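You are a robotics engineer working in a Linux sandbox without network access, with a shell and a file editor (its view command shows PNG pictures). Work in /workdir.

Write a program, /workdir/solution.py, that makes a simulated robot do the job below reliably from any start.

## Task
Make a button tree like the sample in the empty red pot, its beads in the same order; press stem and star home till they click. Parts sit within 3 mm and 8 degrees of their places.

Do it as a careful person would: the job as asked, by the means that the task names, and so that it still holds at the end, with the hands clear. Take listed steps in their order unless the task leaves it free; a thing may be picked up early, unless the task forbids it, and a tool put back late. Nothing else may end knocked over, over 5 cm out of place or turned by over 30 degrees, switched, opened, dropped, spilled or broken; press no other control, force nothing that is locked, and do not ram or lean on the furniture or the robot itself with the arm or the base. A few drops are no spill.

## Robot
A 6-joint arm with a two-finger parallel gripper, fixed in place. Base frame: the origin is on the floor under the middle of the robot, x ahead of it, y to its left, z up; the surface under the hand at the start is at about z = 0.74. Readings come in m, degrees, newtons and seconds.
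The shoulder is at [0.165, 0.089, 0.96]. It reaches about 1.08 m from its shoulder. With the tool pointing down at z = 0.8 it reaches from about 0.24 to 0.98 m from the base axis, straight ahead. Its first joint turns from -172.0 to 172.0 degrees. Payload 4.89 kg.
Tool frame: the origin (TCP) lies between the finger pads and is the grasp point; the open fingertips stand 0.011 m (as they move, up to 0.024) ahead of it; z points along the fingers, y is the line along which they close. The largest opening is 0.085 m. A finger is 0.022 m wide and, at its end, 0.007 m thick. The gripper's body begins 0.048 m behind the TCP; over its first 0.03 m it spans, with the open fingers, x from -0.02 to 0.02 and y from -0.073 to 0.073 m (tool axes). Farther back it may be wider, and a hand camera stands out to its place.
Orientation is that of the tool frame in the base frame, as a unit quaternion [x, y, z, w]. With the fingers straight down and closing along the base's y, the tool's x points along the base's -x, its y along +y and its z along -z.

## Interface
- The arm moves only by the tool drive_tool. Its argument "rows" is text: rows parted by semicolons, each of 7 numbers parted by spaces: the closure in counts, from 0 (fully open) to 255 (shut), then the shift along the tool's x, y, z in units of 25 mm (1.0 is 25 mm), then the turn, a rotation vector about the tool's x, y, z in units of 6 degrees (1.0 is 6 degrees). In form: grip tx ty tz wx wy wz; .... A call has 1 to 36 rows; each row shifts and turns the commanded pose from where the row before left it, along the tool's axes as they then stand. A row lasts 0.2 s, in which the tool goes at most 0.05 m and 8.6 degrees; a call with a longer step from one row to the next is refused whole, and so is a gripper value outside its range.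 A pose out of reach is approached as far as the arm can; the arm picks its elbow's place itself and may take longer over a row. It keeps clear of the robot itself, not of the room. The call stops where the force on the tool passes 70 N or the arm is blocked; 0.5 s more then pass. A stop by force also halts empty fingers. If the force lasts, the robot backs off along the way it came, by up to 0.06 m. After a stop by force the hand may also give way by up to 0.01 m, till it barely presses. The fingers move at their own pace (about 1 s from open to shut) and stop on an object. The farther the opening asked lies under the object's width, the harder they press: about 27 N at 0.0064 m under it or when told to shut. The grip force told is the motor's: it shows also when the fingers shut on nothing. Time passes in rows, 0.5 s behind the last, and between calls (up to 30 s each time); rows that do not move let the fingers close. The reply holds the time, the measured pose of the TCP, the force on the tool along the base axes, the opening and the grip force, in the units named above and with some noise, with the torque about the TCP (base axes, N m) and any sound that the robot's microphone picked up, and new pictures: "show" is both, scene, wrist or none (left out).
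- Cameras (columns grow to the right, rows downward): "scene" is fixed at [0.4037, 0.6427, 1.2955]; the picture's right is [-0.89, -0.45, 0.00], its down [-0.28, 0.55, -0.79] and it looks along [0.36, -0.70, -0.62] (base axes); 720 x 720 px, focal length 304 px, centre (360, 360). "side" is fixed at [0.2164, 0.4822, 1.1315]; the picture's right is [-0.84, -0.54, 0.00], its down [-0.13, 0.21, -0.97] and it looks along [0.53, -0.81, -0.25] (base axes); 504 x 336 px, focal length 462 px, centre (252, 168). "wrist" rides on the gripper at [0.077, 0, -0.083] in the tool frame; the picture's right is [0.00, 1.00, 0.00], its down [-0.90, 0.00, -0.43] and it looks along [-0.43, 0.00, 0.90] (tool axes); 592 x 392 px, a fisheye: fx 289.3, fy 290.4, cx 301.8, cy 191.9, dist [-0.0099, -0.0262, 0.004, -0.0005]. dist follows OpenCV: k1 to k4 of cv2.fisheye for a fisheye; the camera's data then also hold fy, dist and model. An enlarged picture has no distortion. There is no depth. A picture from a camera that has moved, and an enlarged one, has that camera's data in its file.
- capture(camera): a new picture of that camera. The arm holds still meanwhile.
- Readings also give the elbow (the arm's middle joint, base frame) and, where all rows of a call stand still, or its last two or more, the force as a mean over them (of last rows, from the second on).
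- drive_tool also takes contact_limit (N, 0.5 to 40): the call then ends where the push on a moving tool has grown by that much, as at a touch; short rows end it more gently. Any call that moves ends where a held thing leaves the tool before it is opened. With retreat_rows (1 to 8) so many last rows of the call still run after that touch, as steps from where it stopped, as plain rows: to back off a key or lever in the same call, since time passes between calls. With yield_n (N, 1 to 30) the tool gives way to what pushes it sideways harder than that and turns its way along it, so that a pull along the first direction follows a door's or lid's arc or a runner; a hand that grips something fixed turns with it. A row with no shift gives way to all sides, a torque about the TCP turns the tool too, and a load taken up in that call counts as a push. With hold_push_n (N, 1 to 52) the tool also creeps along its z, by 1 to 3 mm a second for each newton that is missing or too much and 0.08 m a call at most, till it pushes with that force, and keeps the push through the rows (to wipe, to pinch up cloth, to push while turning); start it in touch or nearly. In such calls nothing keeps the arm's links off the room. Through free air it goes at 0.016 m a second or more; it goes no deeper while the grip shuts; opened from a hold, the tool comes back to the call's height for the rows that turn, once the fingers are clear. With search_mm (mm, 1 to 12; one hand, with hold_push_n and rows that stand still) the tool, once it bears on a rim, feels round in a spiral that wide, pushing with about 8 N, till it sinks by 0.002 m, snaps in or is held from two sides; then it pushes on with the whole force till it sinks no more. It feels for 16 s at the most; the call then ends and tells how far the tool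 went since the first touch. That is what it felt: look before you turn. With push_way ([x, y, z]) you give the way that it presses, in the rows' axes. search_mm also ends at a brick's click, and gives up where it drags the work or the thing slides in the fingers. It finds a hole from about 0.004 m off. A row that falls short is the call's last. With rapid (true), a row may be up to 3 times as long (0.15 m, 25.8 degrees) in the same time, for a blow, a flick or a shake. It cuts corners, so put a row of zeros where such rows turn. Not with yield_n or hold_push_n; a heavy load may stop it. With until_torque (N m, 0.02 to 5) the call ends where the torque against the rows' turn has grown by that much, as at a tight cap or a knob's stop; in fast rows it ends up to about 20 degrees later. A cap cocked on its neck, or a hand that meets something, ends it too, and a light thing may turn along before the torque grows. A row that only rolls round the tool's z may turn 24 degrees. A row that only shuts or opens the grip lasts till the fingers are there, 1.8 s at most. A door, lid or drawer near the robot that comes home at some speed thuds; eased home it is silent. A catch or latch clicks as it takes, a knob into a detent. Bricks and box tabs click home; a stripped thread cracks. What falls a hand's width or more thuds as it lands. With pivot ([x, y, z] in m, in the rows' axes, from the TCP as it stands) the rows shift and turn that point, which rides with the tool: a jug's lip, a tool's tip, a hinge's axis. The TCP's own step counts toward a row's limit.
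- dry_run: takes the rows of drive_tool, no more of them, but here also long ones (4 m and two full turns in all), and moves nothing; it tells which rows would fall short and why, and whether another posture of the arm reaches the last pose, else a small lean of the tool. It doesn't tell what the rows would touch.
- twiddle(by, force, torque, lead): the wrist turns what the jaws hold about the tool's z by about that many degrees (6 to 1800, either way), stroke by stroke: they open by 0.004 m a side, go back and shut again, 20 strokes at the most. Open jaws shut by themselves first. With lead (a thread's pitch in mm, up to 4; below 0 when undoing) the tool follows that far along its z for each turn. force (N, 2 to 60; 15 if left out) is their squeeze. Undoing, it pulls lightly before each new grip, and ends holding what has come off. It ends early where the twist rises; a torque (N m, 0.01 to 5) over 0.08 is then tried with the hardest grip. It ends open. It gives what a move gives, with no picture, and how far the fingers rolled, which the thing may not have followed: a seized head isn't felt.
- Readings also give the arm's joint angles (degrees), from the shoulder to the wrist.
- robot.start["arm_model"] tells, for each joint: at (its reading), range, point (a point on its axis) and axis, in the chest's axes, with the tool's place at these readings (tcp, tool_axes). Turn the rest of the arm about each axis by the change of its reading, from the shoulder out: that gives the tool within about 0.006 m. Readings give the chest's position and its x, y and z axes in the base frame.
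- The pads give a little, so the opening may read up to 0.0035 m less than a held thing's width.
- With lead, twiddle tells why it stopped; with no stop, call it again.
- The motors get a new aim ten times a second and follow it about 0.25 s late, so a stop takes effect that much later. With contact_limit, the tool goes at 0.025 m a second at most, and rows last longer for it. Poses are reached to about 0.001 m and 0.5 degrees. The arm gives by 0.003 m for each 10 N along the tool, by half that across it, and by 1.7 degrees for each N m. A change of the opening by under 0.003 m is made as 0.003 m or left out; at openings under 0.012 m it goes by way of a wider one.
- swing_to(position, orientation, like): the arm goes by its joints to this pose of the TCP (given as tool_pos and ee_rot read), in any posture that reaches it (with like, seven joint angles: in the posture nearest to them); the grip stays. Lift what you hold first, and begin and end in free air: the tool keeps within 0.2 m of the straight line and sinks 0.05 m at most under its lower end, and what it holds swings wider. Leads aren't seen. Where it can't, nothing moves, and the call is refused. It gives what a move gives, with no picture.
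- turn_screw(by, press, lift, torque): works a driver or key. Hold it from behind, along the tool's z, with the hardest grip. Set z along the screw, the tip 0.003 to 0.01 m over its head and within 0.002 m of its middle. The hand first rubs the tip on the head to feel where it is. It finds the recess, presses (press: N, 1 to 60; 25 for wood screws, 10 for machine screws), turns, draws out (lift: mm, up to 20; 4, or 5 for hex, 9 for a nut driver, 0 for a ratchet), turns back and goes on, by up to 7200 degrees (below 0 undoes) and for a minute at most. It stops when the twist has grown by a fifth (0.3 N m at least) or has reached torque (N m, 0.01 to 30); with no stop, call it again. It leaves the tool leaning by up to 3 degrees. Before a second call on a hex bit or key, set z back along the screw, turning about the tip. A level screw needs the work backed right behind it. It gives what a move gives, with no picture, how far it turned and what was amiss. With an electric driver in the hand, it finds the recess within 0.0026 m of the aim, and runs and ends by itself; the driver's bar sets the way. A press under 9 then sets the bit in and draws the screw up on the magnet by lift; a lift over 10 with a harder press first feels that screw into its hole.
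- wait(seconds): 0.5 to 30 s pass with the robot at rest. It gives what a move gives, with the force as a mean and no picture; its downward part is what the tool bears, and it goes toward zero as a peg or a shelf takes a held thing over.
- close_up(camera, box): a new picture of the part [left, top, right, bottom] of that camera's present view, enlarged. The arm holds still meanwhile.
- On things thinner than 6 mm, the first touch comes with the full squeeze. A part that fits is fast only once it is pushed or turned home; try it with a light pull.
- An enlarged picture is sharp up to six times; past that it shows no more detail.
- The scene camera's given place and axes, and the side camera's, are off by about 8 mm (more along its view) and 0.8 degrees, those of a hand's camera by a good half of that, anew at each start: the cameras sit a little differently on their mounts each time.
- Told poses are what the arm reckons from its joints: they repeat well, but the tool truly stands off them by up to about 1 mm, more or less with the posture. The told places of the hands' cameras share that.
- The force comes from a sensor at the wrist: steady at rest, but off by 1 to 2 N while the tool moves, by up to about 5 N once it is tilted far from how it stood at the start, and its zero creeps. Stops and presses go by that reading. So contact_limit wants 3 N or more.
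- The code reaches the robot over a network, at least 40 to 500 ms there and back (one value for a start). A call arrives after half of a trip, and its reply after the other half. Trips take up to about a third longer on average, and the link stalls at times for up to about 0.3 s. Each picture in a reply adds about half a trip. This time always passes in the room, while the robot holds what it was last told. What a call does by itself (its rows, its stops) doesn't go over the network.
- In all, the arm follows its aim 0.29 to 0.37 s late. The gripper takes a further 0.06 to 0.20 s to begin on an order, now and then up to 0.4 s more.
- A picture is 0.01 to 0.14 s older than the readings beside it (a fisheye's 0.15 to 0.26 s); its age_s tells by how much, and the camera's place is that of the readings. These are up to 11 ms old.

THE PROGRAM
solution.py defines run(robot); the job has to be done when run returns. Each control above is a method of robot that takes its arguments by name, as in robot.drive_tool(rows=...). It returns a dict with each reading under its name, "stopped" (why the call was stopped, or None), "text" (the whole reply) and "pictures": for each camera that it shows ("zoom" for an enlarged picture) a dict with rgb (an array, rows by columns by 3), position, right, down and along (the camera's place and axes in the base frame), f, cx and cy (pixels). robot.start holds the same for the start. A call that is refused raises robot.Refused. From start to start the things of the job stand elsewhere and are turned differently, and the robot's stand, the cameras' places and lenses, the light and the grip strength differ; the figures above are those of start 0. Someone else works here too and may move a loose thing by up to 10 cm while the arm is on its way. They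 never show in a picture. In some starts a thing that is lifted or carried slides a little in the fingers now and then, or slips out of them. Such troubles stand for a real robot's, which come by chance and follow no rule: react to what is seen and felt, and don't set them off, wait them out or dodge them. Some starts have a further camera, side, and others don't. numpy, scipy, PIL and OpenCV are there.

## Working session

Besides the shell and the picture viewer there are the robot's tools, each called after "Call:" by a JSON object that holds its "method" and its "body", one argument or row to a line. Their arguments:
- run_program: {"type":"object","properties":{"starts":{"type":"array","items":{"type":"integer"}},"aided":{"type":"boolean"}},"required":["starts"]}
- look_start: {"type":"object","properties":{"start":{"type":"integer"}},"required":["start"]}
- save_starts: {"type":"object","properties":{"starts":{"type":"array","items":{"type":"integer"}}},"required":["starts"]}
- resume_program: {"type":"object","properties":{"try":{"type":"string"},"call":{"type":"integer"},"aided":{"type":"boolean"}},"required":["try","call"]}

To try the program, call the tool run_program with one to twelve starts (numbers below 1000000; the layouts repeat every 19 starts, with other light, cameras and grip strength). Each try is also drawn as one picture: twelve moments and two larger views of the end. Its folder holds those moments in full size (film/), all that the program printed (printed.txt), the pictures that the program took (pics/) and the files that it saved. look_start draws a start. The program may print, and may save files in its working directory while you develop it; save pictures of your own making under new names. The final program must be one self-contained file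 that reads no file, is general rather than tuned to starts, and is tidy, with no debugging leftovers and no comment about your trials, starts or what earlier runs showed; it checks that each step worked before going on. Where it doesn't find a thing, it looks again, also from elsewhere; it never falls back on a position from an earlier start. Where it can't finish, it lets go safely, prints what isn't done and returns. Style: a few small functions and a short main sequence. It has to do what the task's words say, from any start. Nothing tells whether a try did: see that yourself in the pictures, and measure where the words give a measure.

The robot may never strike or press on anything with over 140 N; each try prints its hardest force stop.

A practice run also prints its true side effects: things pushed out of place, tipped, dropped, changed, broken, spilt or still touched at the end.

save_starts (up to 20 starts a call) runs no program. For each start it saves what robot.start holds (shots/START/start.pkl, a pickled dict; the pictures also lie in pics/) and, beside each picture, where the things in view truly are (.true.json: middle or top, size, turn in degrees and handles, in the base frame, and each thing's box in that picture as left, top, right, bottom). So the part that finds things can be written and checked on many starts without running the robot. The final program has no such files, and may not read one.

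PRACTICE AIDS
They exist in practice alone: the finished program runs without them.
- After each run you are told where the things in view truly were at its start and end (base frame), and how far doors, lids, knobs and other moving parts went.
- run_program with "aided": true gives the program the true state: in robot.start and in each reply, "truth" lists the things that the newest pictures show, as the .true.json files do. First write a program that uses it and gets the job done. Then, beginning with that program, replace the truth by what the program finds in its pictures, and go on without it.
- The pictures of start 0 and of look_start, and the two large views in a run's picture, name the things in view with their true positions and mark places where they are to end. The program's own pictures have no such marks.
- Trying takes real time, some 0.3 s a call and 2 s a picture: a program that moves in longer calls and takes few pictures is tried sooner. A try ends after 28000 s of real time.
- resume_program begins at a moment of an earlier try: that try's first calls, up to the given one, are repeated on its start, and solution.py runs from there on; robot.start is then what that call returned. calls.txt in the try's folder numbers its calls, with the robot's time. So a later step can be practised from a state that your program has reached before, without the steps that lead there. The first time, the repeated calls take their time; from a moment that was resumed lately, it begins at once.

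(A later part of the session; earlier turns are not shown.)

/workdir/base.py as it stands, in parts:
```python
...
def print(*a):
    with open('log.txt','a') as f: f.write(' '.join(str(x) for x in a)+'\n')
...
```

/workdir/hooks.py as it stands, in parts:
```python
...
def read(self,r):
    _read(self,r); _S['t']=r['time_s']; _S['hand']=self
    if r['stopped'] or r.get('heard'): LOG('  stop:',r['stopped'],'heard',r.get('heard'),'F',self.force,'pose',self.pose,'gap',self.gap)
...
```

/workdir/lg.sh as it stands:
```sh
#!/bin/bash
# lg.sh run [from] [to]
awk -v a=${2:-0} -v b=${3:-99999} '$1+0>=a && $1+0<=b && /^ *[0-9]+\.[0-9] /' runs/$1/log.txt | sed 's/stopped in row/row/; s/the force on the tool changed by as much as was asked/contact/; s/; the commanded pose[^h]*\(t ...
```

View /workdir/v/m.png

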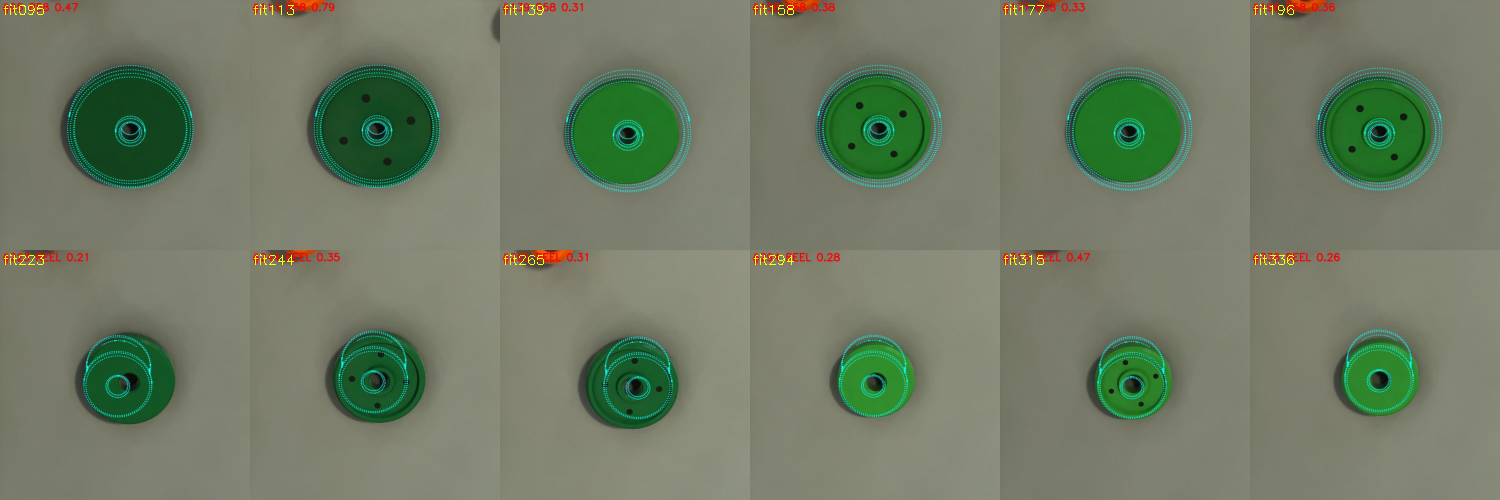

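```bash
cd /workdir && grep -B1 -e "-> button .*\]  *\[" runs/013_start5/log.txt | grep "fit#" | awk '{print $2,$3,$4,$NF}' > /tmp/a; python3 - <<'E'
import re
L=open('/workdir/runs/013_start5/log.txt').read().split('identify')
for b in L:
    f=re.findall(r'fit#\d+ (\w+) m=([\d.]+).*tilt (\d+)',b.split('->')[0])
    if len(f)>12: print(f[-1], 'up',[x[1] for x in f if x[0]==f[-1][0]][0], end=' | ')
E
echo; ./lg.sh 013_start6 | awk '/INJECT/{f=1} f' | head -30;  ./lg.sh 013_start8 | awk '/INJECT/{f=1} f' | grep -v "go \[ 0.[0-9]* -*0.[0-9]* 1.1" | head -50; grep -B3 "left the tool" runs/013_start5/log.txt | cut -c1-200
```

```text
('B58', '0.75', '180') up 0.47 | ('B58', '0.78', '0') up 0.79 | ('B50', '0.80', '180') up 0.50 | ('B50', '0.81', '0') up 0.81 | ('B50', '0.80', '180') up 0.51 | ('B50', '0.80', '0') up 0.80 | ('B43', '0.77', '180') up 0.50 | ('B43', '0.81', '0') up 0.82 | ('B43', '0.79', '0') up 0.80 | ('B36', '0.81', '180') up 0.50 | ('B36', '0.84', '0') up 0.83 | ('B36', '0.81', '180') up 0.51 | ('B36', '0.84', '0') up 0.82 | ('B36', '0.80', '180') up 0.50 | ('B36', '0.83', '0') up 0.81 | ('B36', '0.81', '180') up 0.50 | ('B36', '0.82', '0') up 0.81 | ('B36', '0.81', '180') up 0.51 | ('B36', '0.80', '0') up 0.81 | 
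 160.7 INJECT drop at row 10 of 16
 164.2 stop: None heard thud F [-0.22 0.35 -0.21] pose [ 0.643 -0.1689 1.0132 0.1041 10.0982] gap 0.0203
 165.4 !!! go Failed: the stem slipped out
 165.4 !!! start_on Failed: the stem slipped out
 165.4 !!! put_on Failed: the stem slipped out
 165.4 sits_on ('stem', ([ 0.704 , -0.4502, 0.839 ])) call 69
 165.4 go [ 0.6669 -0.1691 1.0585 0. 25. ] call 69
 168.3 fit#75 STEM m=0.01 at [ 0.6907 -0.1701 0.8565] moved [ 0.1 -1. 1.5] ax [0. 0.] ERR [ 95.7 -70.1 112.5] tilt 90
 168.3 -> NOT ON
 168.3 find_again ('stem', ([ 0.704 , -0.4502, 0.839 ])) call 71
 168.3 survey call 71
 168.3 go [ 0.5 0. 1.18 0. 15. ] call 71
 172.2 go [ 0.5292 -0.0255 1.1231 0. -10. ] call 73
 175.2 go [ 0.5292 -0.257 1.1231 0. -10. ] call 75
 178.8 go [ 0.7715 -0.257 1.1233 0. -5. ] call 77
 182.3 go [ 0.805 -0.0255 1.1231 0. -10. ] call 79
 185.9 -> [ 0.2455 -0.547 ] [1.0415 0.604 ] [ 0.6475 -0.1412 0.74 ]
 185.9 go [ 0.498 0.0194 1.1261 0. 20. ] call 81
 191.4 fit#76 STEM m=0.23 at [0.551 0.0343 0.839 ] moved [-18.4 15. 0. ] ax [0. 0.] ERR [-44. 134.3 95. ] tilt 90
 191.4 go [ 0.1905 0.3325 1.1261 0. 20. ] call 83
 194.6 !!! go Failed: the arm was held up (None)
 194.6 !!! find_again Failed: the arm was held up (None)
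 194.6 !!! add Failed: the arm was held up (None)
 194.6 withdraw call 84
 194.6 go [ 0.5 0. 1.18 0. 15. ] call 84
 198.6 END cpu 35 calls 85
 177.4 INJECT drop at row 3 of 13
 179.7 stop: None heard thud F [-0.1 -0.6 0.4] pose [ 0.7933 -0.031 1.0073 -0.0163 8.1468] gap 0.0196
 181.2 !!! go Failed: the stem slipped out
 181.2 !!! start_on Failed: the stem slipped out
 181.2 !!! put_on Failed: the stem slipped out
 181.2 sits_on ('stem', ([ 0.8454, -0.1744, 0.839 ])) call 69
 181.2 go [ 0.8068 -0.0024 1.0585 0. 25. ] call 69
 184.5 fit#77 STEM m=0.15 at [0.8325 0.0006 0.8677] moved [ 2. 3. 12.7] ax [0. 0.] ERR [119.5 28.6 123.7] tilt 90
 184.5 -> NOT ON
 184.5 find_again ('stem', ([ 0.8454, -0.1744, 0.839 ])) call 71
 184.5 survey call 71
 206.4 -> [ 0.293 -0.3995] [1.089 0.604] [ 0.7425 -0.1962 0.74 ]
 212.6 fit#78 STEM m=0.26 at [0.6664 0.1724 0.839 ] moved [39.7 15.3 0. ] ax [0. 0.] ERR [-46.6 200.4 95. ] tilt 90
 218.3 fit#79 STEM m=0.02 at [ 1.0115 -0.1213 0.839 ] moved [-3.5 -1.3 0. ] ax [0. 0.] ERR [298.5 -93.3 95. ] tilt 90
 222.6 fit#80 STEM m=0.27 at [ 0.7498 -0.1837 0.839 ] moved [-31.9 -32. 0. ] ax [0. 0.] ERR [ 36.8 -155.7 95. ] tilt 90
 222.6 find_fallen_stem call 87
 222.6 go [ 0.7629 -0.0275 1.0039 0. -15. ] call 87
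 227.9 fit#81 STEM m=0.59 at [ 0.7127 -0.0289 0.7431] moved [ 2.7 -1.4 -0.9] ax [ 12.5 -55.9] ERR [-0.3 -0.9 -0.9] tilt 90
 227.9 fit#82 STEM m=0.73 at [ 0.7127 -0.0287 0.7423] moved [ 2.7 -1.2 -1.7] ax [-12.6 55.9] ERR [-0.3 -0.7 -1.7] tilt 90
 227.9 go [ 0.6071 -0.0474 0.9524 10. 25. ] call 89
 232.4 fit#83 STEM m=0.54 at [ 0.7127 -0.0286 0.7424] moved [0. 0.1 0.2] ax [-12.6 55.9] ERR [-0.3 -0.6 -1.6] tilt 90
 234.8 go [ 0.6988 0.0332 0.8243 102.6992 -25. ] call 92
 240.5 fit#84 STEM m=0.55 at [ 0.7124 -0.0283 0.7424] moved [-0.3 0.3 0. ] ax [-12.6 55.9] ERR [-0.6 -0.3 -1.6] tilt 90
 251.0 put_on ('stem', ([ 0.7124, -0.0283, 0.7424])) call 98
 251.0 start_on 30.0 call 98
 251.0 go [ 0.7894 -0.0261 1.0131 30. 10. ] call 98
 255.6 fit#85 POT m=0.44 at [ 0.8303 -0.0025 0.763 ] moved [-0.2 -0.2 0. ] ax [0. 0.] ERR [-0.7 -0.5 0. ] tilt 0
 255.6 go [ 0.8087 -0.0157 0.9606 30. 64.6133] call 100
 260.2 fit#86 STEM m=0.68 at [0.8367 0.0005 0.8993] moved [6.1 3.1 2.2] ax [-3.6 -2.5] ERR [0.7 0.5 0.3] tilt 6
 262.9 lower [ 0.8303 -0.0025 0.781 ] 0.001 call 103
 266.2 -> foot off [ 0.3 -0.7 -0.1] F [1.51 1.3 2.48]
 266.2 press_home call 104
 266.2 lower [ 0.8306 -0.0032 0.767 ] 0.002 call 104
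 267.9 stop: row 5: contact heard None F [1.2 1.2 1.3] pose [ 0.807 -0.0167 0.932 30.0432 60.3631] gap 0.0076
 267.9 -> foot off [0.2 1.1 8.4] F [1.2 1.2 1.3]
 267.9 lower [ 0.8306 -0.0032 0.753 ] 0.001 11 call 105
 273.2 stop: row 23: contact heard snap F [1.2 1.6 3.2] pose [ 0.8073 -0.0172 0.9184 30.2145 60.5135] gap 0.0076
 273.2 -> foot off [ 1.4 -0.1 8.9] F [1.2 1.6 3.2]
 279.5 sits_on ('stem', ([ 0.7124, -0.0283, 0.7424])) call 109
 279.5 go [ 0.8098 -0.0144 1.0585 30. 25. ] call 109
 283.1 fit#87 STEM m=0.45 at [ 0.8284 -0.0051 0.8533] moved [-1.8 -2.5 -1.7] ax [0. 0.] ERR [-1.6 -2.1 -1.7] tilt 1
 283.1 add ('reel', ([ 0.6977, -0.0494, 0.753 ])) call 111
 285.2 go [ 0.6977 -0.0494 0.8187 0. 0. ] call 112
 289.3 fit#88 REEL m=0.65 at [ 0.6973 -0.0494 0.753 ] moved [-0.4 -0. 0. ] ax [0. 0.] ERR [-0.7 -0.4 0. ] tilt 0
 299.3 put_on ('reel', ([ 0.6973, -0.0494, 0.753 ])) call 118
 299.3 start_on 0.0 call 118
 299.3 go [ 0.8504 -0.0025 1.0301 0. 10. ] call 118
 303.6 fit#89 STEM m=0.55 at [ 0.8291 -0.0041 0.855 ] moved [-1.2 -1.6 0. ] ax [-0.8 -0.9] ERR [-0.9 -1.1 0. ] tilt 1
 303.6 go [ 0.8277 -0.0056 1.0049 0. 0.2295] call 120
 306.9 fit#90 REEL m=0.72 at [ 0.8283 -0.0067 0.9781] moved [ 0.1 -0.8 -0.9] ax [-0.1 -0.3] ERR [-0.7 -0.7 -1.9] tilt 0
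1011.2 pick ('button', array([ 0.58  , -0.164 ,  0.7445])) [ 0.8703 -0.2075  0.948 ] call 399
1018.8 go [ 0.58   -0.164   0.8037  0.      0.    ] call 400
1022.6   fit#263 B43 m=0.81 at [ 0.5803 -0.1636  0.7445] moved [0.3 0.3 0. ] ax [0. 0.] ERR [ 0.3  2.4 -0.5] tilt 0
1031.6   stop: stopped in row 8: the held thing left the tool; the commanded pose is now the measured one heard None F [-0.3   0.38 -0.31] pose [ 0.5796 -0.1641  0.7984 -0.0002 -0.2292] gap 0.0311
```

```bash
cd /workdir && cat mk.sh && wc -l src/* && cat src/a_geometry.py src/b_picture.py src/c_hand.py
```

```text
#!/bin/bash
cd /workdir; cat src/[a-z]_*.py "$@" > solution.py; python3 -c "import ast;ast.parse(open('solution.py').read())"; wc -l solution.py
   87 src/a_geometry.py
   69 src/b_picture.py
   68 src/c_hand.py
  150 src/d_shapes.py
  226 src/e_room.py
  288 src/f_find.py
   99 src/fit.py
  325 src/g_build.py
    9 src/shapes.py
 1321 total
"""Builds a button tree like the sample: stem, reel, buttons and beads in turn, star.

A hand pose is (x, y, z, yaw, tilt): the fingers close along a level line, and lean by
`tilt` degrees toward the heading `yaw`. Lengths are metres unless they are marked mm.
"""
from dataclasses import dataclass
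from functools import cached_property

import cv2
import numpy as np
from scipy import ndimage
from scipy.optimize import least_squares, linear_sum_assignment
from scipy.spatial.transform import Rotation

MM = 1e-3
UP = np.array([0.0, 0.0, 1.0])
UPRIGHT = np.eye(3)
TABLE = 0.74


class Failed(Exception):
    """A step could not be done."""


# ---------------------------------------------------------------- geometry

def norm(v):
    return np.linalg.norm(v, axis=-1)


def unit(v):
    return v / (norm(v)[..., None] + 1e-12)


def apart(a, b):
    """Level distance between places."""
    return norm(np.asarray(a)[..., :2] - np.asarray(b)[..., :2])


def at_height(place, z):
    return np.array([place[0], place[1], z])


def rotation(vector):
    return Rotation.from_rotvec(vector).as_matrix()


def heading(yaw):
    a = np.radians(yaw)
    return np.stack([np.cos(a), np.sin(a), np.zeros_like(a)], -1)


def yaw_of(v):
    return np.degrees(np.arctan2(v[..., 1], v[..., 0]))


def tool_axes(pose):
    """The tool's x, y and z as columns, for one pose or many."""
    pose = np.asarray(pose, float)
    ahead, tilt = heading(pose[..., 3]), np.radians(pose[..., 4:])
    y, z = np.cross(UP, ahead), ahead * np.sin(tilt) - UP * np.cos(tilt)
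    return np.stack([np.cross(y, z), y, z], -1)


def posed(point, offset, yaw, tilt):
    """The poses that bring `offset` (tool frame) to `point`."""
    angles = np.stack(np.broadcast_arrays(yaw, tilt), -1).astype(float)
    pose = np.concatenate([np.zeros(angles.shape[:-1] + (3,)), angles], -1)
    pose[..., :3] = point - (tool_axes(pose) @ np.asarray(offset, float)[..., None])[..., 0]
    return pose


def shifted(pose, step):
    return pose + np.r_[step, 0, 0]


def wound(pose, yaw):
    """The same pose, with its yaw within half a turn of the given one."""
    return np.r_[pose[:3], yaw + (pose[3] - yaw + 180) % 360 - 180, pose[4]]


def between(a, b, length, turn):
    """Poses from just after a up to b, at most `length` and `turn` apart."""
    count = int(max(norm(b[:3] - a[:3]) / length, norm(b[3:] - a[3:]) / turn)) + 1
    return np.linspace(a, b, count + 1)[1:]


# ---------------------------------------------------------------- pictures

def pixels(image, uv):
    """The image's values at fractional (column, row) places; zero outside it."""
    count, depth = uv.size // 2, image.shape[2:]
    sheet = np.resize(uv.astype(np.float32), (count // 512 + 1, 512, 2))
    values = cv2.remap(image, sheet, None, cv2.INTER_LINEAR)
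    return values.reshape(-1, *depth)[:count].reshape(uv.shape[:-1] + depth)


class Picture:
    """A picture of the hand camera, placed by the hand's present calibration."""

    def __init__(self, data, hand):
        self.data, self.rgb, self.gap = data, data["rgb"], hand.gap
        self.tcp, self.tool = hand.pose[:3].copy(), hand.axes
        self.size = np.array(self.rgb.shape[1::-1])
        self.place(hand.camera_error)

    def place(self, error):
        told = np.array([self.data[k] for k in ("right", "down", "along")]).T
        self.eye = self.data["position"] + self.tool @ error[:3]
        self.axes = rotation(self.tool @ error[3:]) @ told

    def project(self, points):
        d, v = self.data, (points - self.eye) @ self.axes
        if d.get("model") != "fisheye":
            return v[..., :2] / np.maximum(v[..., 2:], 1e-6) * d["f"] + [d["cx"], d["cy"]]
        angle = np.minimum(np.arctan2(norm(v[..., :2]), v[..., 2]), 1.3)
        bent = angle * np.polyval([*d["dist"][::-1], 1], angle ** 2)
        return unit(v[..., :2]) * bent[..., None] * [d["f"], d["fy"]] + [d["cx"], d["cy"]]

    def shows(self, points):
        """Which points lie in the frame and not behind a finger."""
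        uv = self.project(points)
        framed = ((uv > 3) & (uv < self.size - 4)).all(-1)
        return framed & ~behind_fingers((self.eye - self.tcp) @ self.tool, (points - self.tcp) @ self.tool, self.gap)

    @cached_property
    def edges(self):
        """Maps of the edges, from blurred to sharp; an edge is a vector at twice the angle of its normal."""
        smooth = cv2.GaussianBlur(np.log(self.rgb.astype(np.float32) + 20), (0, 0), 1.2)
        dv, du = np.gradient(smooth, axis=(0, 1))
        doubled = ((du + 1j * dv) ** 2).mean(-1)
        strength, normal = np.sqrt(abs(doubled)), np.exp(0.5j * np.angle(doubled))
        uv, step = np.dstack(np.indices(strength.shape)[::-1]), np.dstack([normal.real, normal.imag])
        crest = (strength >= pixels(strength, uv + step)) & (strength > pixels(strength, uv - step))
        grain = max(0.006, 4 * np.percentile(strength, 30))
        field = crest * strength ** 4 / (strength ** 4 + grain ** 4) * normal ** 2
        field = np.dstack([field.real, field.imag]).astype(np.float32)
        return [cv2.GaussianBlur(field, (0, 0), blur) * blur * 2.5 for blur in (7, 3.5, 1.8, 1.2)]


def finger_reach(gap):
    """How far the fingertips stand ahead of the TCP at this opening."""
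    return np.sqrt(0.0575 ** 2 - (gap / 2 - 0.0055) ** 2) - 0.033


def behind_fingers(eye, points, gap):
    """Which points (tool frame) a finger hides from the eye."""
    hidden = np.zeros(points.shape[:-1], bool)
    for x in (0.011, 0.0, -0.011):
        share = (eye[0] - x) / (eye[0] - points[..., 0] + 1e-9)
        hit = eye + (points - eye) * share[..., None]
        back, out = finger_reach(gap) - hit[..., 2], abs(hit[..., 1]) - gap / 2
        hidden |= (share > 0) & (share < 1) & (back > -MM) & (out > -MM) & (out < 0.01 + 0.7 * back)
    return hidden


# ---------------------------------------------------------------- the hand

CAMERA = np.array([0.077, 0.0, -0.083])  # tool frame
OPEN = 0.085


class Hand:
    """Moves by poses and keeps the latest readings."""

    def __init__(self, robot):
        self.robot, self.closure, self.clicks = robot, 0, 0
        self.load = None  # the thing held, placed in the tool frame
        self.picked_at, self.picked_gap = None, 0.0
        self.camera_error = np.zeros(6)  # shift and turn of the hand camera, tool frame
        self.read(robot.start)
        self.first_view = Picture(robot.start["pictures"]["wrist"], self)

    def read(self, reply):
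        self.axes = Rotation.from_quat(reply["ee_rot"]).as_matrix()
        yaw = yaw_of(np.cross(self.axes[:, 1], UP))
        tilt = np.degrees(np.arctan2(self.axes[:, 2] @ heading(yaw), -self.axes[2, 2]))
        self.pose = np.r_[reply["tool_pos"], yaw, tilt]
        self.gap, self.stopped = reply["finger_gap"], reply["stopped"]
        self.force = np.array(reply.get("mean force", reply["wrist_force"]))
        self.clicks += "snap" in str(reply.get("heard"))

    def drive(self, steps, **options):
        rows = "; ".join(f"{self.closure} " + " ".join(f"{v:.4f}" for v in step) for step in steps)
        self.read(self.robot.drive_tool(rows=rows, **options))

    def follow(self, *corners, stride=0.035, **options):
        """Goes straight from corner to corner; False if it was stopped on the way."""
        poses, last = [], wound(self.pose, corners[0][3])
        for corner in corners:
            poses += [*between(last, corner, stride, 7.5), corner]
            last = corner
        for part in np.array_split(poses, len(poses) // 34 + 1):
            place, axes, steps = self.pose[:3], self.axes, []
            for pose, new in zip(part, tool_axes(part)):
                turn = Rotation.from_matrix(axes.T @ new).as_rotvec(degrees=True)
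                steps.append([*((pose[:3] - place) @ axes / 0.025), *(turn / 6)])
                place, axes = pose[:3], new
            self.drive(steps + [[0] * 6] * 2, **options)
            if self.stopped:
                return False
        return True

    def shift(self, step, **options):
        return self.follow(shifted(self.pose, step), **options)

    def jaws(self, opening):
        self.closure = int(round(255 * (1 - min(opening, OPEN) / OPEN)))
        self.drive([[0] * 6])

    def look(self):
        return Picture(self.robot.capture(camera="wrist")["pictures"]["wrist"], self)

    def close_up(self, point, radius):
        """An enlarged picture of what lies within `radius` of the point."""
        view, local = self.first_view, (point - self.pose[:3]) @ self.axes
        view.place(self.camera_error)
        middle = view.project(view.tcp + view.tool @ local)
        half = np.clip(view.data["f"] * radius / norm(local - CAMERA), 50, 190)
        middle = np.clip(middle, half, view.size - half)
        box = [int(v) for v in (*(middle - half), *(middle + half))]
        return Picture(self.robot.close_up(camera="wrist", box=box)["pictures"]["zoom"], self)
```

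```bash
cd /workdir && cat src/d_shapes.py src/e_room.py
```

```text
# ---------------------------------------------------------------- shapes and their fit to a picture

class Shape:
    """A turned part, given by its (radius, height) outline in mm about its middle.

    `plate` adds a flat piece: its (x, height) outline and half its thickness along y.
    """

    def __init__(self, outline, plate=None, half_thick=0):
        self.outline, self.half_thick = np.array(outline, float) * MM, half_thick * MM
        self.plate = None if plate is None else np.array(plate) * MM
        self.radius, self.half = self.outline.max(0)
        way = unit(np.diff(self.outline, axis=0))
        creases = [self.ring(*corner) for corner, a, b in zip(self.outline[1:], way, way[1:])
                   if a @ b < 0.9 and corner[0] > 0]
        self.flank = np.array([[*spot, w[1], -w[0]] for a, b, w in zip(self.outline, self.outline[1:], way)
                               for spot in np.linspace(a, b, min(int(norm(b - a) / 4e-4), 120) + 3)[1:-1]
                               if w[1] > 0.2])
        self.sections = [self.section(self.outline)]
        if plate is not None:
            creases += self.plate_edges()
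            self.sections.append(self.section(self.plate))
            self.radius, self.half = self.plate.max(0)[0], -self.outline[0, 1]
        self.width = 2 * (self.half_thick or self.radius)  # where the fingers take it
        self.points, self.tangents = (np.vstack(column) for column in zip(*creases))

    @staticmethod
    def ring(radius, height):
        out = heading(np.linspace(0, 360, int(20 + radius / 2e-4), endpoint=False))
        return radius * out + height * UP, np.cross(UP, out)

    def plate_edges(self):
        corners, side = np.insert(self.plate, 1, 0, axis=1), np.array([0, self.half_thick, 0])
        lines = [(a + s, b + s) for a, b in zip(corners, np.roll(corners, 1, 0)) for s in (side, -side)]
        lines += [(a - side, a + side) for a in corners]
        return [(np.linspace(a, b, 18)[1:-1], np.tile(unit(b - a), (16, 1))) for a, b in lines]

    @staticmethod
    def section(outline):
        cells = np.zeros((2001, 1001), np.uint8)
        cv2.fillPoly(cells, [np.round(outline / 1e-4 + [500, 1000]).astype(np.int32)], 1)
        return cv2.erode(cells, np.ones((5, 5), np.uint8)) > 0

    def depth(self, axes):
        """How far its lowest point lies under its middle when it is turned like that."""
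        return max((self.outline @ [norm(axes[2, :2]), -axes[2, 2]]).max(), -(self.points @ axes[2]).min())

    def contains(self, points):
        row = np.clip(points[..., 2] / 1e-4 + 1000.5, 0, 2000).astype(int)
        across = np.maximum(norm(points[..., :2]), 4e-4), points[..., 0]
        inside = [cells[row, np.clip(a / 1e-4 + 500.5, 0, 1000).astype(int)] for cells, a in zip(self.sections, across)]
        return inside[0] | inside[-1] & (abs(points[..., 1]) < self.half_thick - 2e-4)

    def hides(self, points, eye):
        return self.contains(points[:, None] + unit(eye - points)[:, None] * np.geomspace(4e-4, 0.09, 60)[:, None]).any(1)

    def edges(self, eye):
        """Points and tangents of the creases and contours that show from the eye."""
        radius, height, out, up = self.flank.T
        cosine = (radius - up * (eye[2] - height) / out) / (norm(eye[:2]) + 1e-9)
        radius, height, out, up = self.flank[abs(cosine) < 1].T[..., None]
        points, tangents = [self.points], [self.tangents]
        for side in (-1, 1):
            way = heading(yaw_of(eye) + side * np.degrees(np.arccos(cosine[abs(cosine) < 1])))
            points.append(way * radius + UP * height)
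            tangents.append(unit(np.cross(way * out + UP * up, eye - points[-1])))
        points, tangents = np.vstack(points), np.vstack(tangents)
        seen = ~self.hides(points, eye)
        return points[seen], tangents[seen]


def slides(*ways):
    return [[*way, 0, 0, 0] for way in ways]


def level(size):
    return slides((size, 0, 0), (0, size, 0))


def turns(*axes, arm=(0, 0, 0)):
    """Turns about a pivot from which `arm` leads to the shape's middle."""
    return [[*np.cross(axis, arm), *axis] for axis in axes]


def fit(picture, shape, place, axes, freedom, keep=None):
    """Lays the shape's edges on the picture's: returns its place, its axes and the share that matches.

    `freedom` lists the ways it may be off (`slides` and `turns`), each as long as is likely.
    `keep` tells which of the shape's points to use.
    """
    freedom, random = np.array(freedom, float), np.random.default_rng(0)

    def moved(amounts):
        change = amounts @ freedom
        return place + change[..., :3], rotation(change[..., 3:]) @ axes

    def narrow_down(fields):
        best, spread, count = np.zeros(len(freedom)), np.eye(len(freedom)), 2000
        for field in fields:
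            middle, frame = moved(best)
            points, tangents = shape.edges((picture.eye - middle) @ frame)
            used = np.flatnonzero(picture.shows(middle + points @ frame.T) & (keep(points) if keep else True))
            if len(used) < 30:
                return place, axes, 0.0
            used = random.permutation(used)[:400]
            ends = picture.project(middle + [points[used], points[used] + 1e-4 * tangents[used]] @ frame.T)
            du, dv = unit(ends[1] - ends[0]).T
            doubled = np.stack([dv ** 2 - du ** 2, -2 * du * dv], -1)
            for _ in range(4):
                tries = np.vstack([best, random.multivariate_normal(best, spread, count)])
                middles, frames = moved(tries)
                uv = picture.project(middles[:, None] + points[used] @ frames.transpose(0, 2, 1))
                match = (pixels(field, uv) * doubled).sum(-1).mean(-1)
                elite = np.argsort(0.004 * (tries ** 2).sum(1) - match)[:max(12, count // 40)]
                best, scatter, count = tries[elite[0]], tries[elite] - tries[elite[0]], 200
                spread = 1.5 * scatter.T @ scatter / len(elite) + 1e-6 * np.eye(len(best))
        return *moved(best), match[elite[0]]

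    return best_fit([narrow_down(picture.edges), narrow_down(picture.edges[2:])])


def best_fit(fits):
    return max(fits, key=lambda result: result[2])


def bored(half, outside):
    """The shape of a part with the kit's chamfered hole."""
    hole = [(4.4, 0.8 - half), (5.2, -half)]
    return Shape(hole + outside + [(r, -z) for r, z in hole[::-1]] + hole)


def mirrored(upper):
    return [(r, -z) for r, z in upper[::-1]] + upper


def button(width):
    r = width / 2
    return bored(4.5, mirrored([(r, 3.3), (r - 1.2, 4.5)]) + [(r - 2.85, 4.5), (r - 2.85, 1.5), (6.8, 1.5), (6.8, 4.5)])


BUTTONS = [button(width) for width in (58, 50, 43, 36, 29)]
BEAD = bored(8, [(np.sqrt(101 - 0.86 * z * z), z) for z in np.linspace(-8, 8, 61)])
REEL = bored(13, mirrored([(14.4, 6.6), (13.6, 9.1), (15, 10), (15, 12), (14, 13)]))
STEM = Shape([(0, -93), (3, -93), (4, -91.5), (4, 81.2), (3, 83.2), (3, 91.1), (2, 93), (0, 93)])
POT = Shape([(0, -23), (35.7, -23), (41.9, 15), (44.4, 15), (44.4, 22.1), (43.5, 23), (40.7, 23), (40.7, 22.9),
             (5.2, 22.9), (4.2, 21.9), (4.2, -1), (0, -1)])
STAR = Shape([(0, -20.2), (7.3, -20.2), (7.3, -17.5), (5.7, -12.6), (5.3, -7.6), (0, -7.6)],
             [(r * np.sin(k * np.pi / 5), 0.5 + r * np.cos(k * np.pi / 5)) for k, r in enumerate([19.4, 9.2] * 5)], 4.7)


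# ---------------------------------------------------------------- the room and ways through it

CELL = 0.0025
CORNER = np.array([0.1, -0.9, TABLE])
GROUND = CORNER + CELL * np.insert(np.dstack(np.indices((480, 600))), 2, 0, axis=2)
SHOULDER = np.array([0.06, 0.0, 0.96])  # on the first joint's axis
UPPER_ARM, FOREARM = 0.425, 0.392
TALLEST = 0.26  # what stands on the table is lower than the hand is at the start
BLOCKED = 1e4  # the cost of a pose that touches something or is out of reach


@dataclass(eq=False)
class Thing:
    name: str
    shape: Shape
    place: np.ndarray
    axes: np.ndarray
    colour: np.ndarray = None

    @property
    def upright(self):
        return self.axes[2, 2] > 0.9

    def along(self, length):
        """The point on its axis that lies so far over its middle."""
        return self.place + length * self.axes[:, 2]

    def spine(self):
        reach = max(self.shape.half - self.shape.radius, 0)
        return self.along(np.linspace(-reach, reach, int(2 * reach / 0.02) + 2)[:, None])


def is_green(tint):
    return (tint[..., 1] > 0.43) & (tint[..., 1] > 1.3 * tint[..., 2])


def is_red(tint):
    return (tint[..., 1] < 0.295) & (tint[..., 0] > 0.39) & (tint[..., 1] < 1.2 * tint[..., 2])


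def is_pale(tint):
    return norm(tint - 1 / 3) < 0.09


def is_wood(tint):
    return (tint[..., 0] > 0.38) & (tint[..., 0] < 0.55) & (tint[..., 2] < 0.29) & (tint[..., 1] > 0.28)


def is_gold(tint):
    return (tint[..., 2] < 0.17) & (tint[..., 1] > 0.28) & (tint[..., 0] > 0.45)


def arm_heading(wrist):
    return yaw_of(wrist - SHOULDER) - np.degrees(np.arcsin(np.minimum(0.134 / apart(wrist, SHOULDER), 1)))


def arm_posture(tcp, axes):
    """Ball centres along wrist and forearm, and by how many degrees the joints keep off their ends."""
    x, y, z = np.moveaxis(axes, -1, 0)
    wrist = tcp - 0.242 * z
    out, left = heading(arm_heading(wrist)), heading(arm_heading(wrist) + 90)
    link = unit(np.cross(z, left))
    end = wrist - 0.1 * link - 0.127 * left
    ahead, rise = ((end - SHOULDER) * out).sum(-1), end[..., 2] - SHOULDER[2]
    cosine = (ahead ** 2 + rise ** 2 - UPPER_ARM ** 2 - FOREARM ** 2) / (2 * UPPER_ARM * FOREARM)
    bend = np.arccos(np.clip(cosine, -1, 1))
    lean = np.arctan2(ahead, rise) - np.arctan2(FOREARM * np.sin(bend), UPPER_ARM + FOREARM * np.cos(bend))
    elbow = SHOULDER + UPPER_ARM * (out * np.sin(lean)[..., None] + UP * np.cos(lean)[..., None])
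    pitch = np.degrees(lean + bend + np.arctan2(link[..., 2], (link * out).sum(-1)))
    roll = np.degrees(np.arctan2((link * y).sum(-1), -(link * x).sum(-1)))
    spare = np.min([np.degrees(bend) - 14, 150 - np.degrees(bend), 215 - pitch, pitch - 20, 168 - abs(roll),
                    60 - np.degrees(np.arcsin(abs((z * left).sum(-1))))], 0)
    balls = [wrist, wrist - 0.1 * link, end + 0.06 * left, end - 0.025 * left, *np.linspace(end, elbow, 5)[1:]]
    return np.stack(balls, -2), spare


ARM_RADII = [0.062, 0.062, 0.045, 0.052, 0.045, 0.045, 0.05, 0.065]


def hand_balls(gap):
    """Balls (x, y, z, radius) in the tool frame that cover the fingers, the gripper and the camera."""
    tip, pad = finger_reach(gap), gap / 2
    finger = [(0.006, pad + 0.004, tip - 0.005, 0.006), (-0.006, pad + 0.004, tip - 0.005, 0.006),
              (0, pad + 0.005, tip - 0.02, 0.012), (0, pad + 0.013, tip - 0.043, 0.017),
              (0, 0.04 + 0.4 * pad, -0.058, 0.02)]
    body = [(0, 0, z, 0.043) for z in (-0.09, -0.12, -0.15, -0.19)]
    fittings = [(0.083, 0, -0.096, 0.023), (0.055, 0, -0.115, 0.015), (-0.043, 0, -0.11, 0.028)]
    return np.array(finger + [(x, -y, z, r) for x, y, z, r in finger] + body + fittings)


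class Room:
    """The table's free top, the walls round it and what stands on it."""

    def __init__(self, first):
        ahead = GROUND[120:280, 280:440]
        self.table_colour = np.median(pixels(first.rgb, first.project(ahead))[first.shows(ahead)], 0)
        self.things = []
        self.carve([first])
        covered = GROUND[self.taken]
        self.middle = np.percentile(covered[self.share(is_green, covered + 0.009 * UP) > 0.5], [10, 90], 0).mean(0)

    def tint(self, rgb):
        """A colour's shares of red, green and blue, with the light's own cast taken out."""
        relative = (rgb + 4.0) / (self.table_colour + 4)
        return relative / relative.sum(-1, keepdims=True)

    def bare_table(self, picture):
        rgb = cv2.GaussianBlur(picture.rgb.astype(np.float32), (0, 0), 0.8)
        off = self.tint(rgb) - 1 / 3
        alike = (norm(off) < 0.035) & (off[..., 1] > -0.009)
        light = rgb[..., 1] / np.median(rgb[..., 1][alike])
        alike &= (light > 0.25) & (light < 1.2 * ndimage.grey_opening(light, 15)) & (light < 1.5) & (rgb.max(-1) < 225)
        weight, green = (ndimage.gaussian_filter(v, 15) for v in (alike * 1.0, alike * off[..., 1]))
        bare = ndimage.binary_opening(alike & (off[..., 1] > green / (weight + 1e-6) - 0.0045))
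        patches = ndimage.label(bare)[0]
        return (bare & (np.bincount(patches.ravel())[patches] > 300)).astype(np.float32)

    def carve(self, pictures):
        """Space is free wherever some picture shows bare table through it."""
        self.views = [(picture, self.bare_table(picture)) for picture in pictures]
        labels = ndimage.label(self.is_free(GROUND + 0.006 * UP))[0]
        top = labels == np.argmax(np.bincount(labels[labels > 0]))
        rows, columns = top[top.sum(1) > 40], top.T[top.sum(0) > 40]
        near, right = (np.percentile(lines.argmax(1), 20) for lines in (columns, rows))
        far, left = (lines.shape[1] - np.percentile(lines[:, ::-1].argmax(1), 20) for lines in (columns, rows))
        low, high = CORNER[:2] + CELL * np.array([[near, right], [far, left]])
        within = ((GROUND[..., :2] > low + 0.005) & (GROUND[..., :2] < high - 0.008)).all(-1)
        self.low, self.high = low - 0.007, high + 0.004  # the blurred border does not count as bare
        self.taken = ndimage.binary_opening(within & (labels == 0), iterations=2)
        self.lids, self.field = [], None
        for thing in list(self.things):
            self.note(thing)

    def forget(self, *things):
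        self.things = [other for other in self.things if other not in things]

    def note(self, thing):
        """Takes a measured thing in place of its rough outline; of the star's holder, the foot stays."""
        self.forget(thing)
        self.things.append(thing)
        self.lids += [(spot, thing.shape.radius + 0.02, 0) for spot in thing.spine()
                      if thing.shape not in (STEM, STAR) or not thing.upright]
        if thing.shape is STAR and thing.upright:
            self.lids.append((thing.place, 0.1, thing.place[2] - STAR.half - TABLE))
        self.field = None

    def share(self, test, points):
        """In what share of the views the colour at each point passes the test."""
        shown = np.array([picture.shows(points) for picture, _ in self.views])
        passed = [test(self.tint(pixels(picture.rgb, picture.project(points)))) for picture, _ in self.views]
        return (shown & passed).sum(0) / (shown.sum(0) + 0.5)

    def is_free(self, points):
        return np.max([pixels(bare, picture.project(points)) for picture, bare in self.views], 0) > 0.5

    def blobs(self):
        """(place, radius) of the widest discs that fit into whatever covers the table."""
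        room = ndimage.gaussian_filter(ndimage.distance_transform_edt(self.taken), 1) * CELL
        peaks = (room == ndimage.maximum_filter(room, 9)) & (room > 0.003) & (room < 0.055)
        return list(zip(GROUND[peaks], room[peaks] + 0.001))

    def distance_field(self):
        """Distances to whatever covers the table and is not a known thing, in cells of 5 x 5 x 10 mm."""
        ground, column = GROUND[::2, ::2], self.taken[::2, ::2].copy()
        lid = np.full(column.shape, TALLEST)
        for place, radius, height in self.lids:
            lid[(apart(ground, place) < radius) & (lid > height)] = height
        solid = np.zeros(column.shape + (40,), bool)
        for level in range(40):
            column &= 0.01 * level < lid
            solid[..., level] = column
            column[column] = ~self.is_free(ground[column] + 0.01 * (level + 0.5) * UP)
        return ndimage.distance_transform_edt(~solid, sampling=(2 * CELL, 2 * CELL, 0.01))

    def clearance(self, points, ignore):
        """Distance from each point to the nearest wall or thing."""
        if self.field is None:
            self.field = self.distance_field()
        cells = (points - CORNER) / [2 * CELL, 2 * CELL, 0.01]
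        room = ndimage.map_coordinates(self.field, np.moveaxis(cells, -1, 0), order=1, mode="nearest")
        x, y, z = np.moveaxis(points, -1, 0)
        room = np.min([room, self.high[0] - x, self.high[1] - y, y - self.low[1]], 0)
        for thing in self.things:
            if thing not in ignore:
                top = thing.place[2] + thing.shape.depth(-thing.axes)
                for cx, cy, _ in [thing.place] if thing.upright else thing.spine():
                    beside = np.maximum(np.hypot(x - cx, y - cy) - thing.shape.radius, 0)
                    room = np.minimum(room, np.hypot(beside, np.maximum(z - top, 0)))
        return room

    def risk(self, poses, gap, load=None, ignore=(), margin=0.025):
        """A cost for each pose that grows as hand, load or arm near anything, or a joint nears its end."""
        balls = hand_balls(gap)
        if load:
            balls = np.vstack([balls, np.insert(load.spine(), 3, min(load.shape.radius, 0.02), axis=1)])
        tcp, axes = poses[..., :3], tool_axes(poses)
        arm, spare = arm_posture(tcp, axes)
        centres = np.concatenate([tcp[..., None, :] + balls[:, :3] @ np.swapaxes(axes, -1, -2), arm], -2)
        radii = np.r_[balls[:, 3], ARM_RADII]
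        over_table = centres[..., 2] - TABLE + margin * (np.arange(len(radii)) < 10)
        room = np.minimum(self.clearance(centres, [load, *ignore]), over_table) - radii
        soft = 4 * (np.maximum(1 - room / margin, 0) ** 3).sum(-1) + 4 * np.maximum(1 - spare / 10, 0) ** 2
        return soft + BLOCKED * ((room.min(-1) < 0) | (spare < 0))

    def way(self, start, goal, gap, load):
        """The corners of a clear path: up, across (by a detour if need be) and down."""
        start, goal = (wound(pose, arm_heading(pose[:3])) for pose in (start, goal))
        random, options = np.random.default_rng(0), []
        floor, tight = min(start[2], goal[2]), self.risk(start, gap, load) >= BLOCKED
        for trial in range(400):
            height = floor + (0.03 * trial if trial < 14 else random.uniform(0, 0.35))
            first, last = (shifted(pose, UP * max(height - pose[2], 0)) for pose in (start, goal))
            corners = [first, last, goal]
            if trial >= 14:
                corners.insert(1, (first + last) / 2 + random.normal(0, [0.12, 0.12, 0.04, 25, 15]))
                first[2], last[2] = (random.uniform(pose[2], max(height, pose[2])) for pose in (start, goal))
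            poses = np.vstack([between(a, b, 0.012, 3) for a, b in zip([start, *corners], corners)])
            risks = self.risk(poses, gap, load, margin=0.04)
            leaving = np.argmin(risks[:5] >= BLOCKED) if tight else 0
            options.append((risks.sum() + 0.5 * len(poses), risks[leaving:].max() >= BLOCKED, corners))
            _, blocked, corners = min(options, key=lambda option: option[0])
            if not blocked and trial in (13, 100, 399):
                return corners
        raise Failed("there is no clear way for the arm")
```

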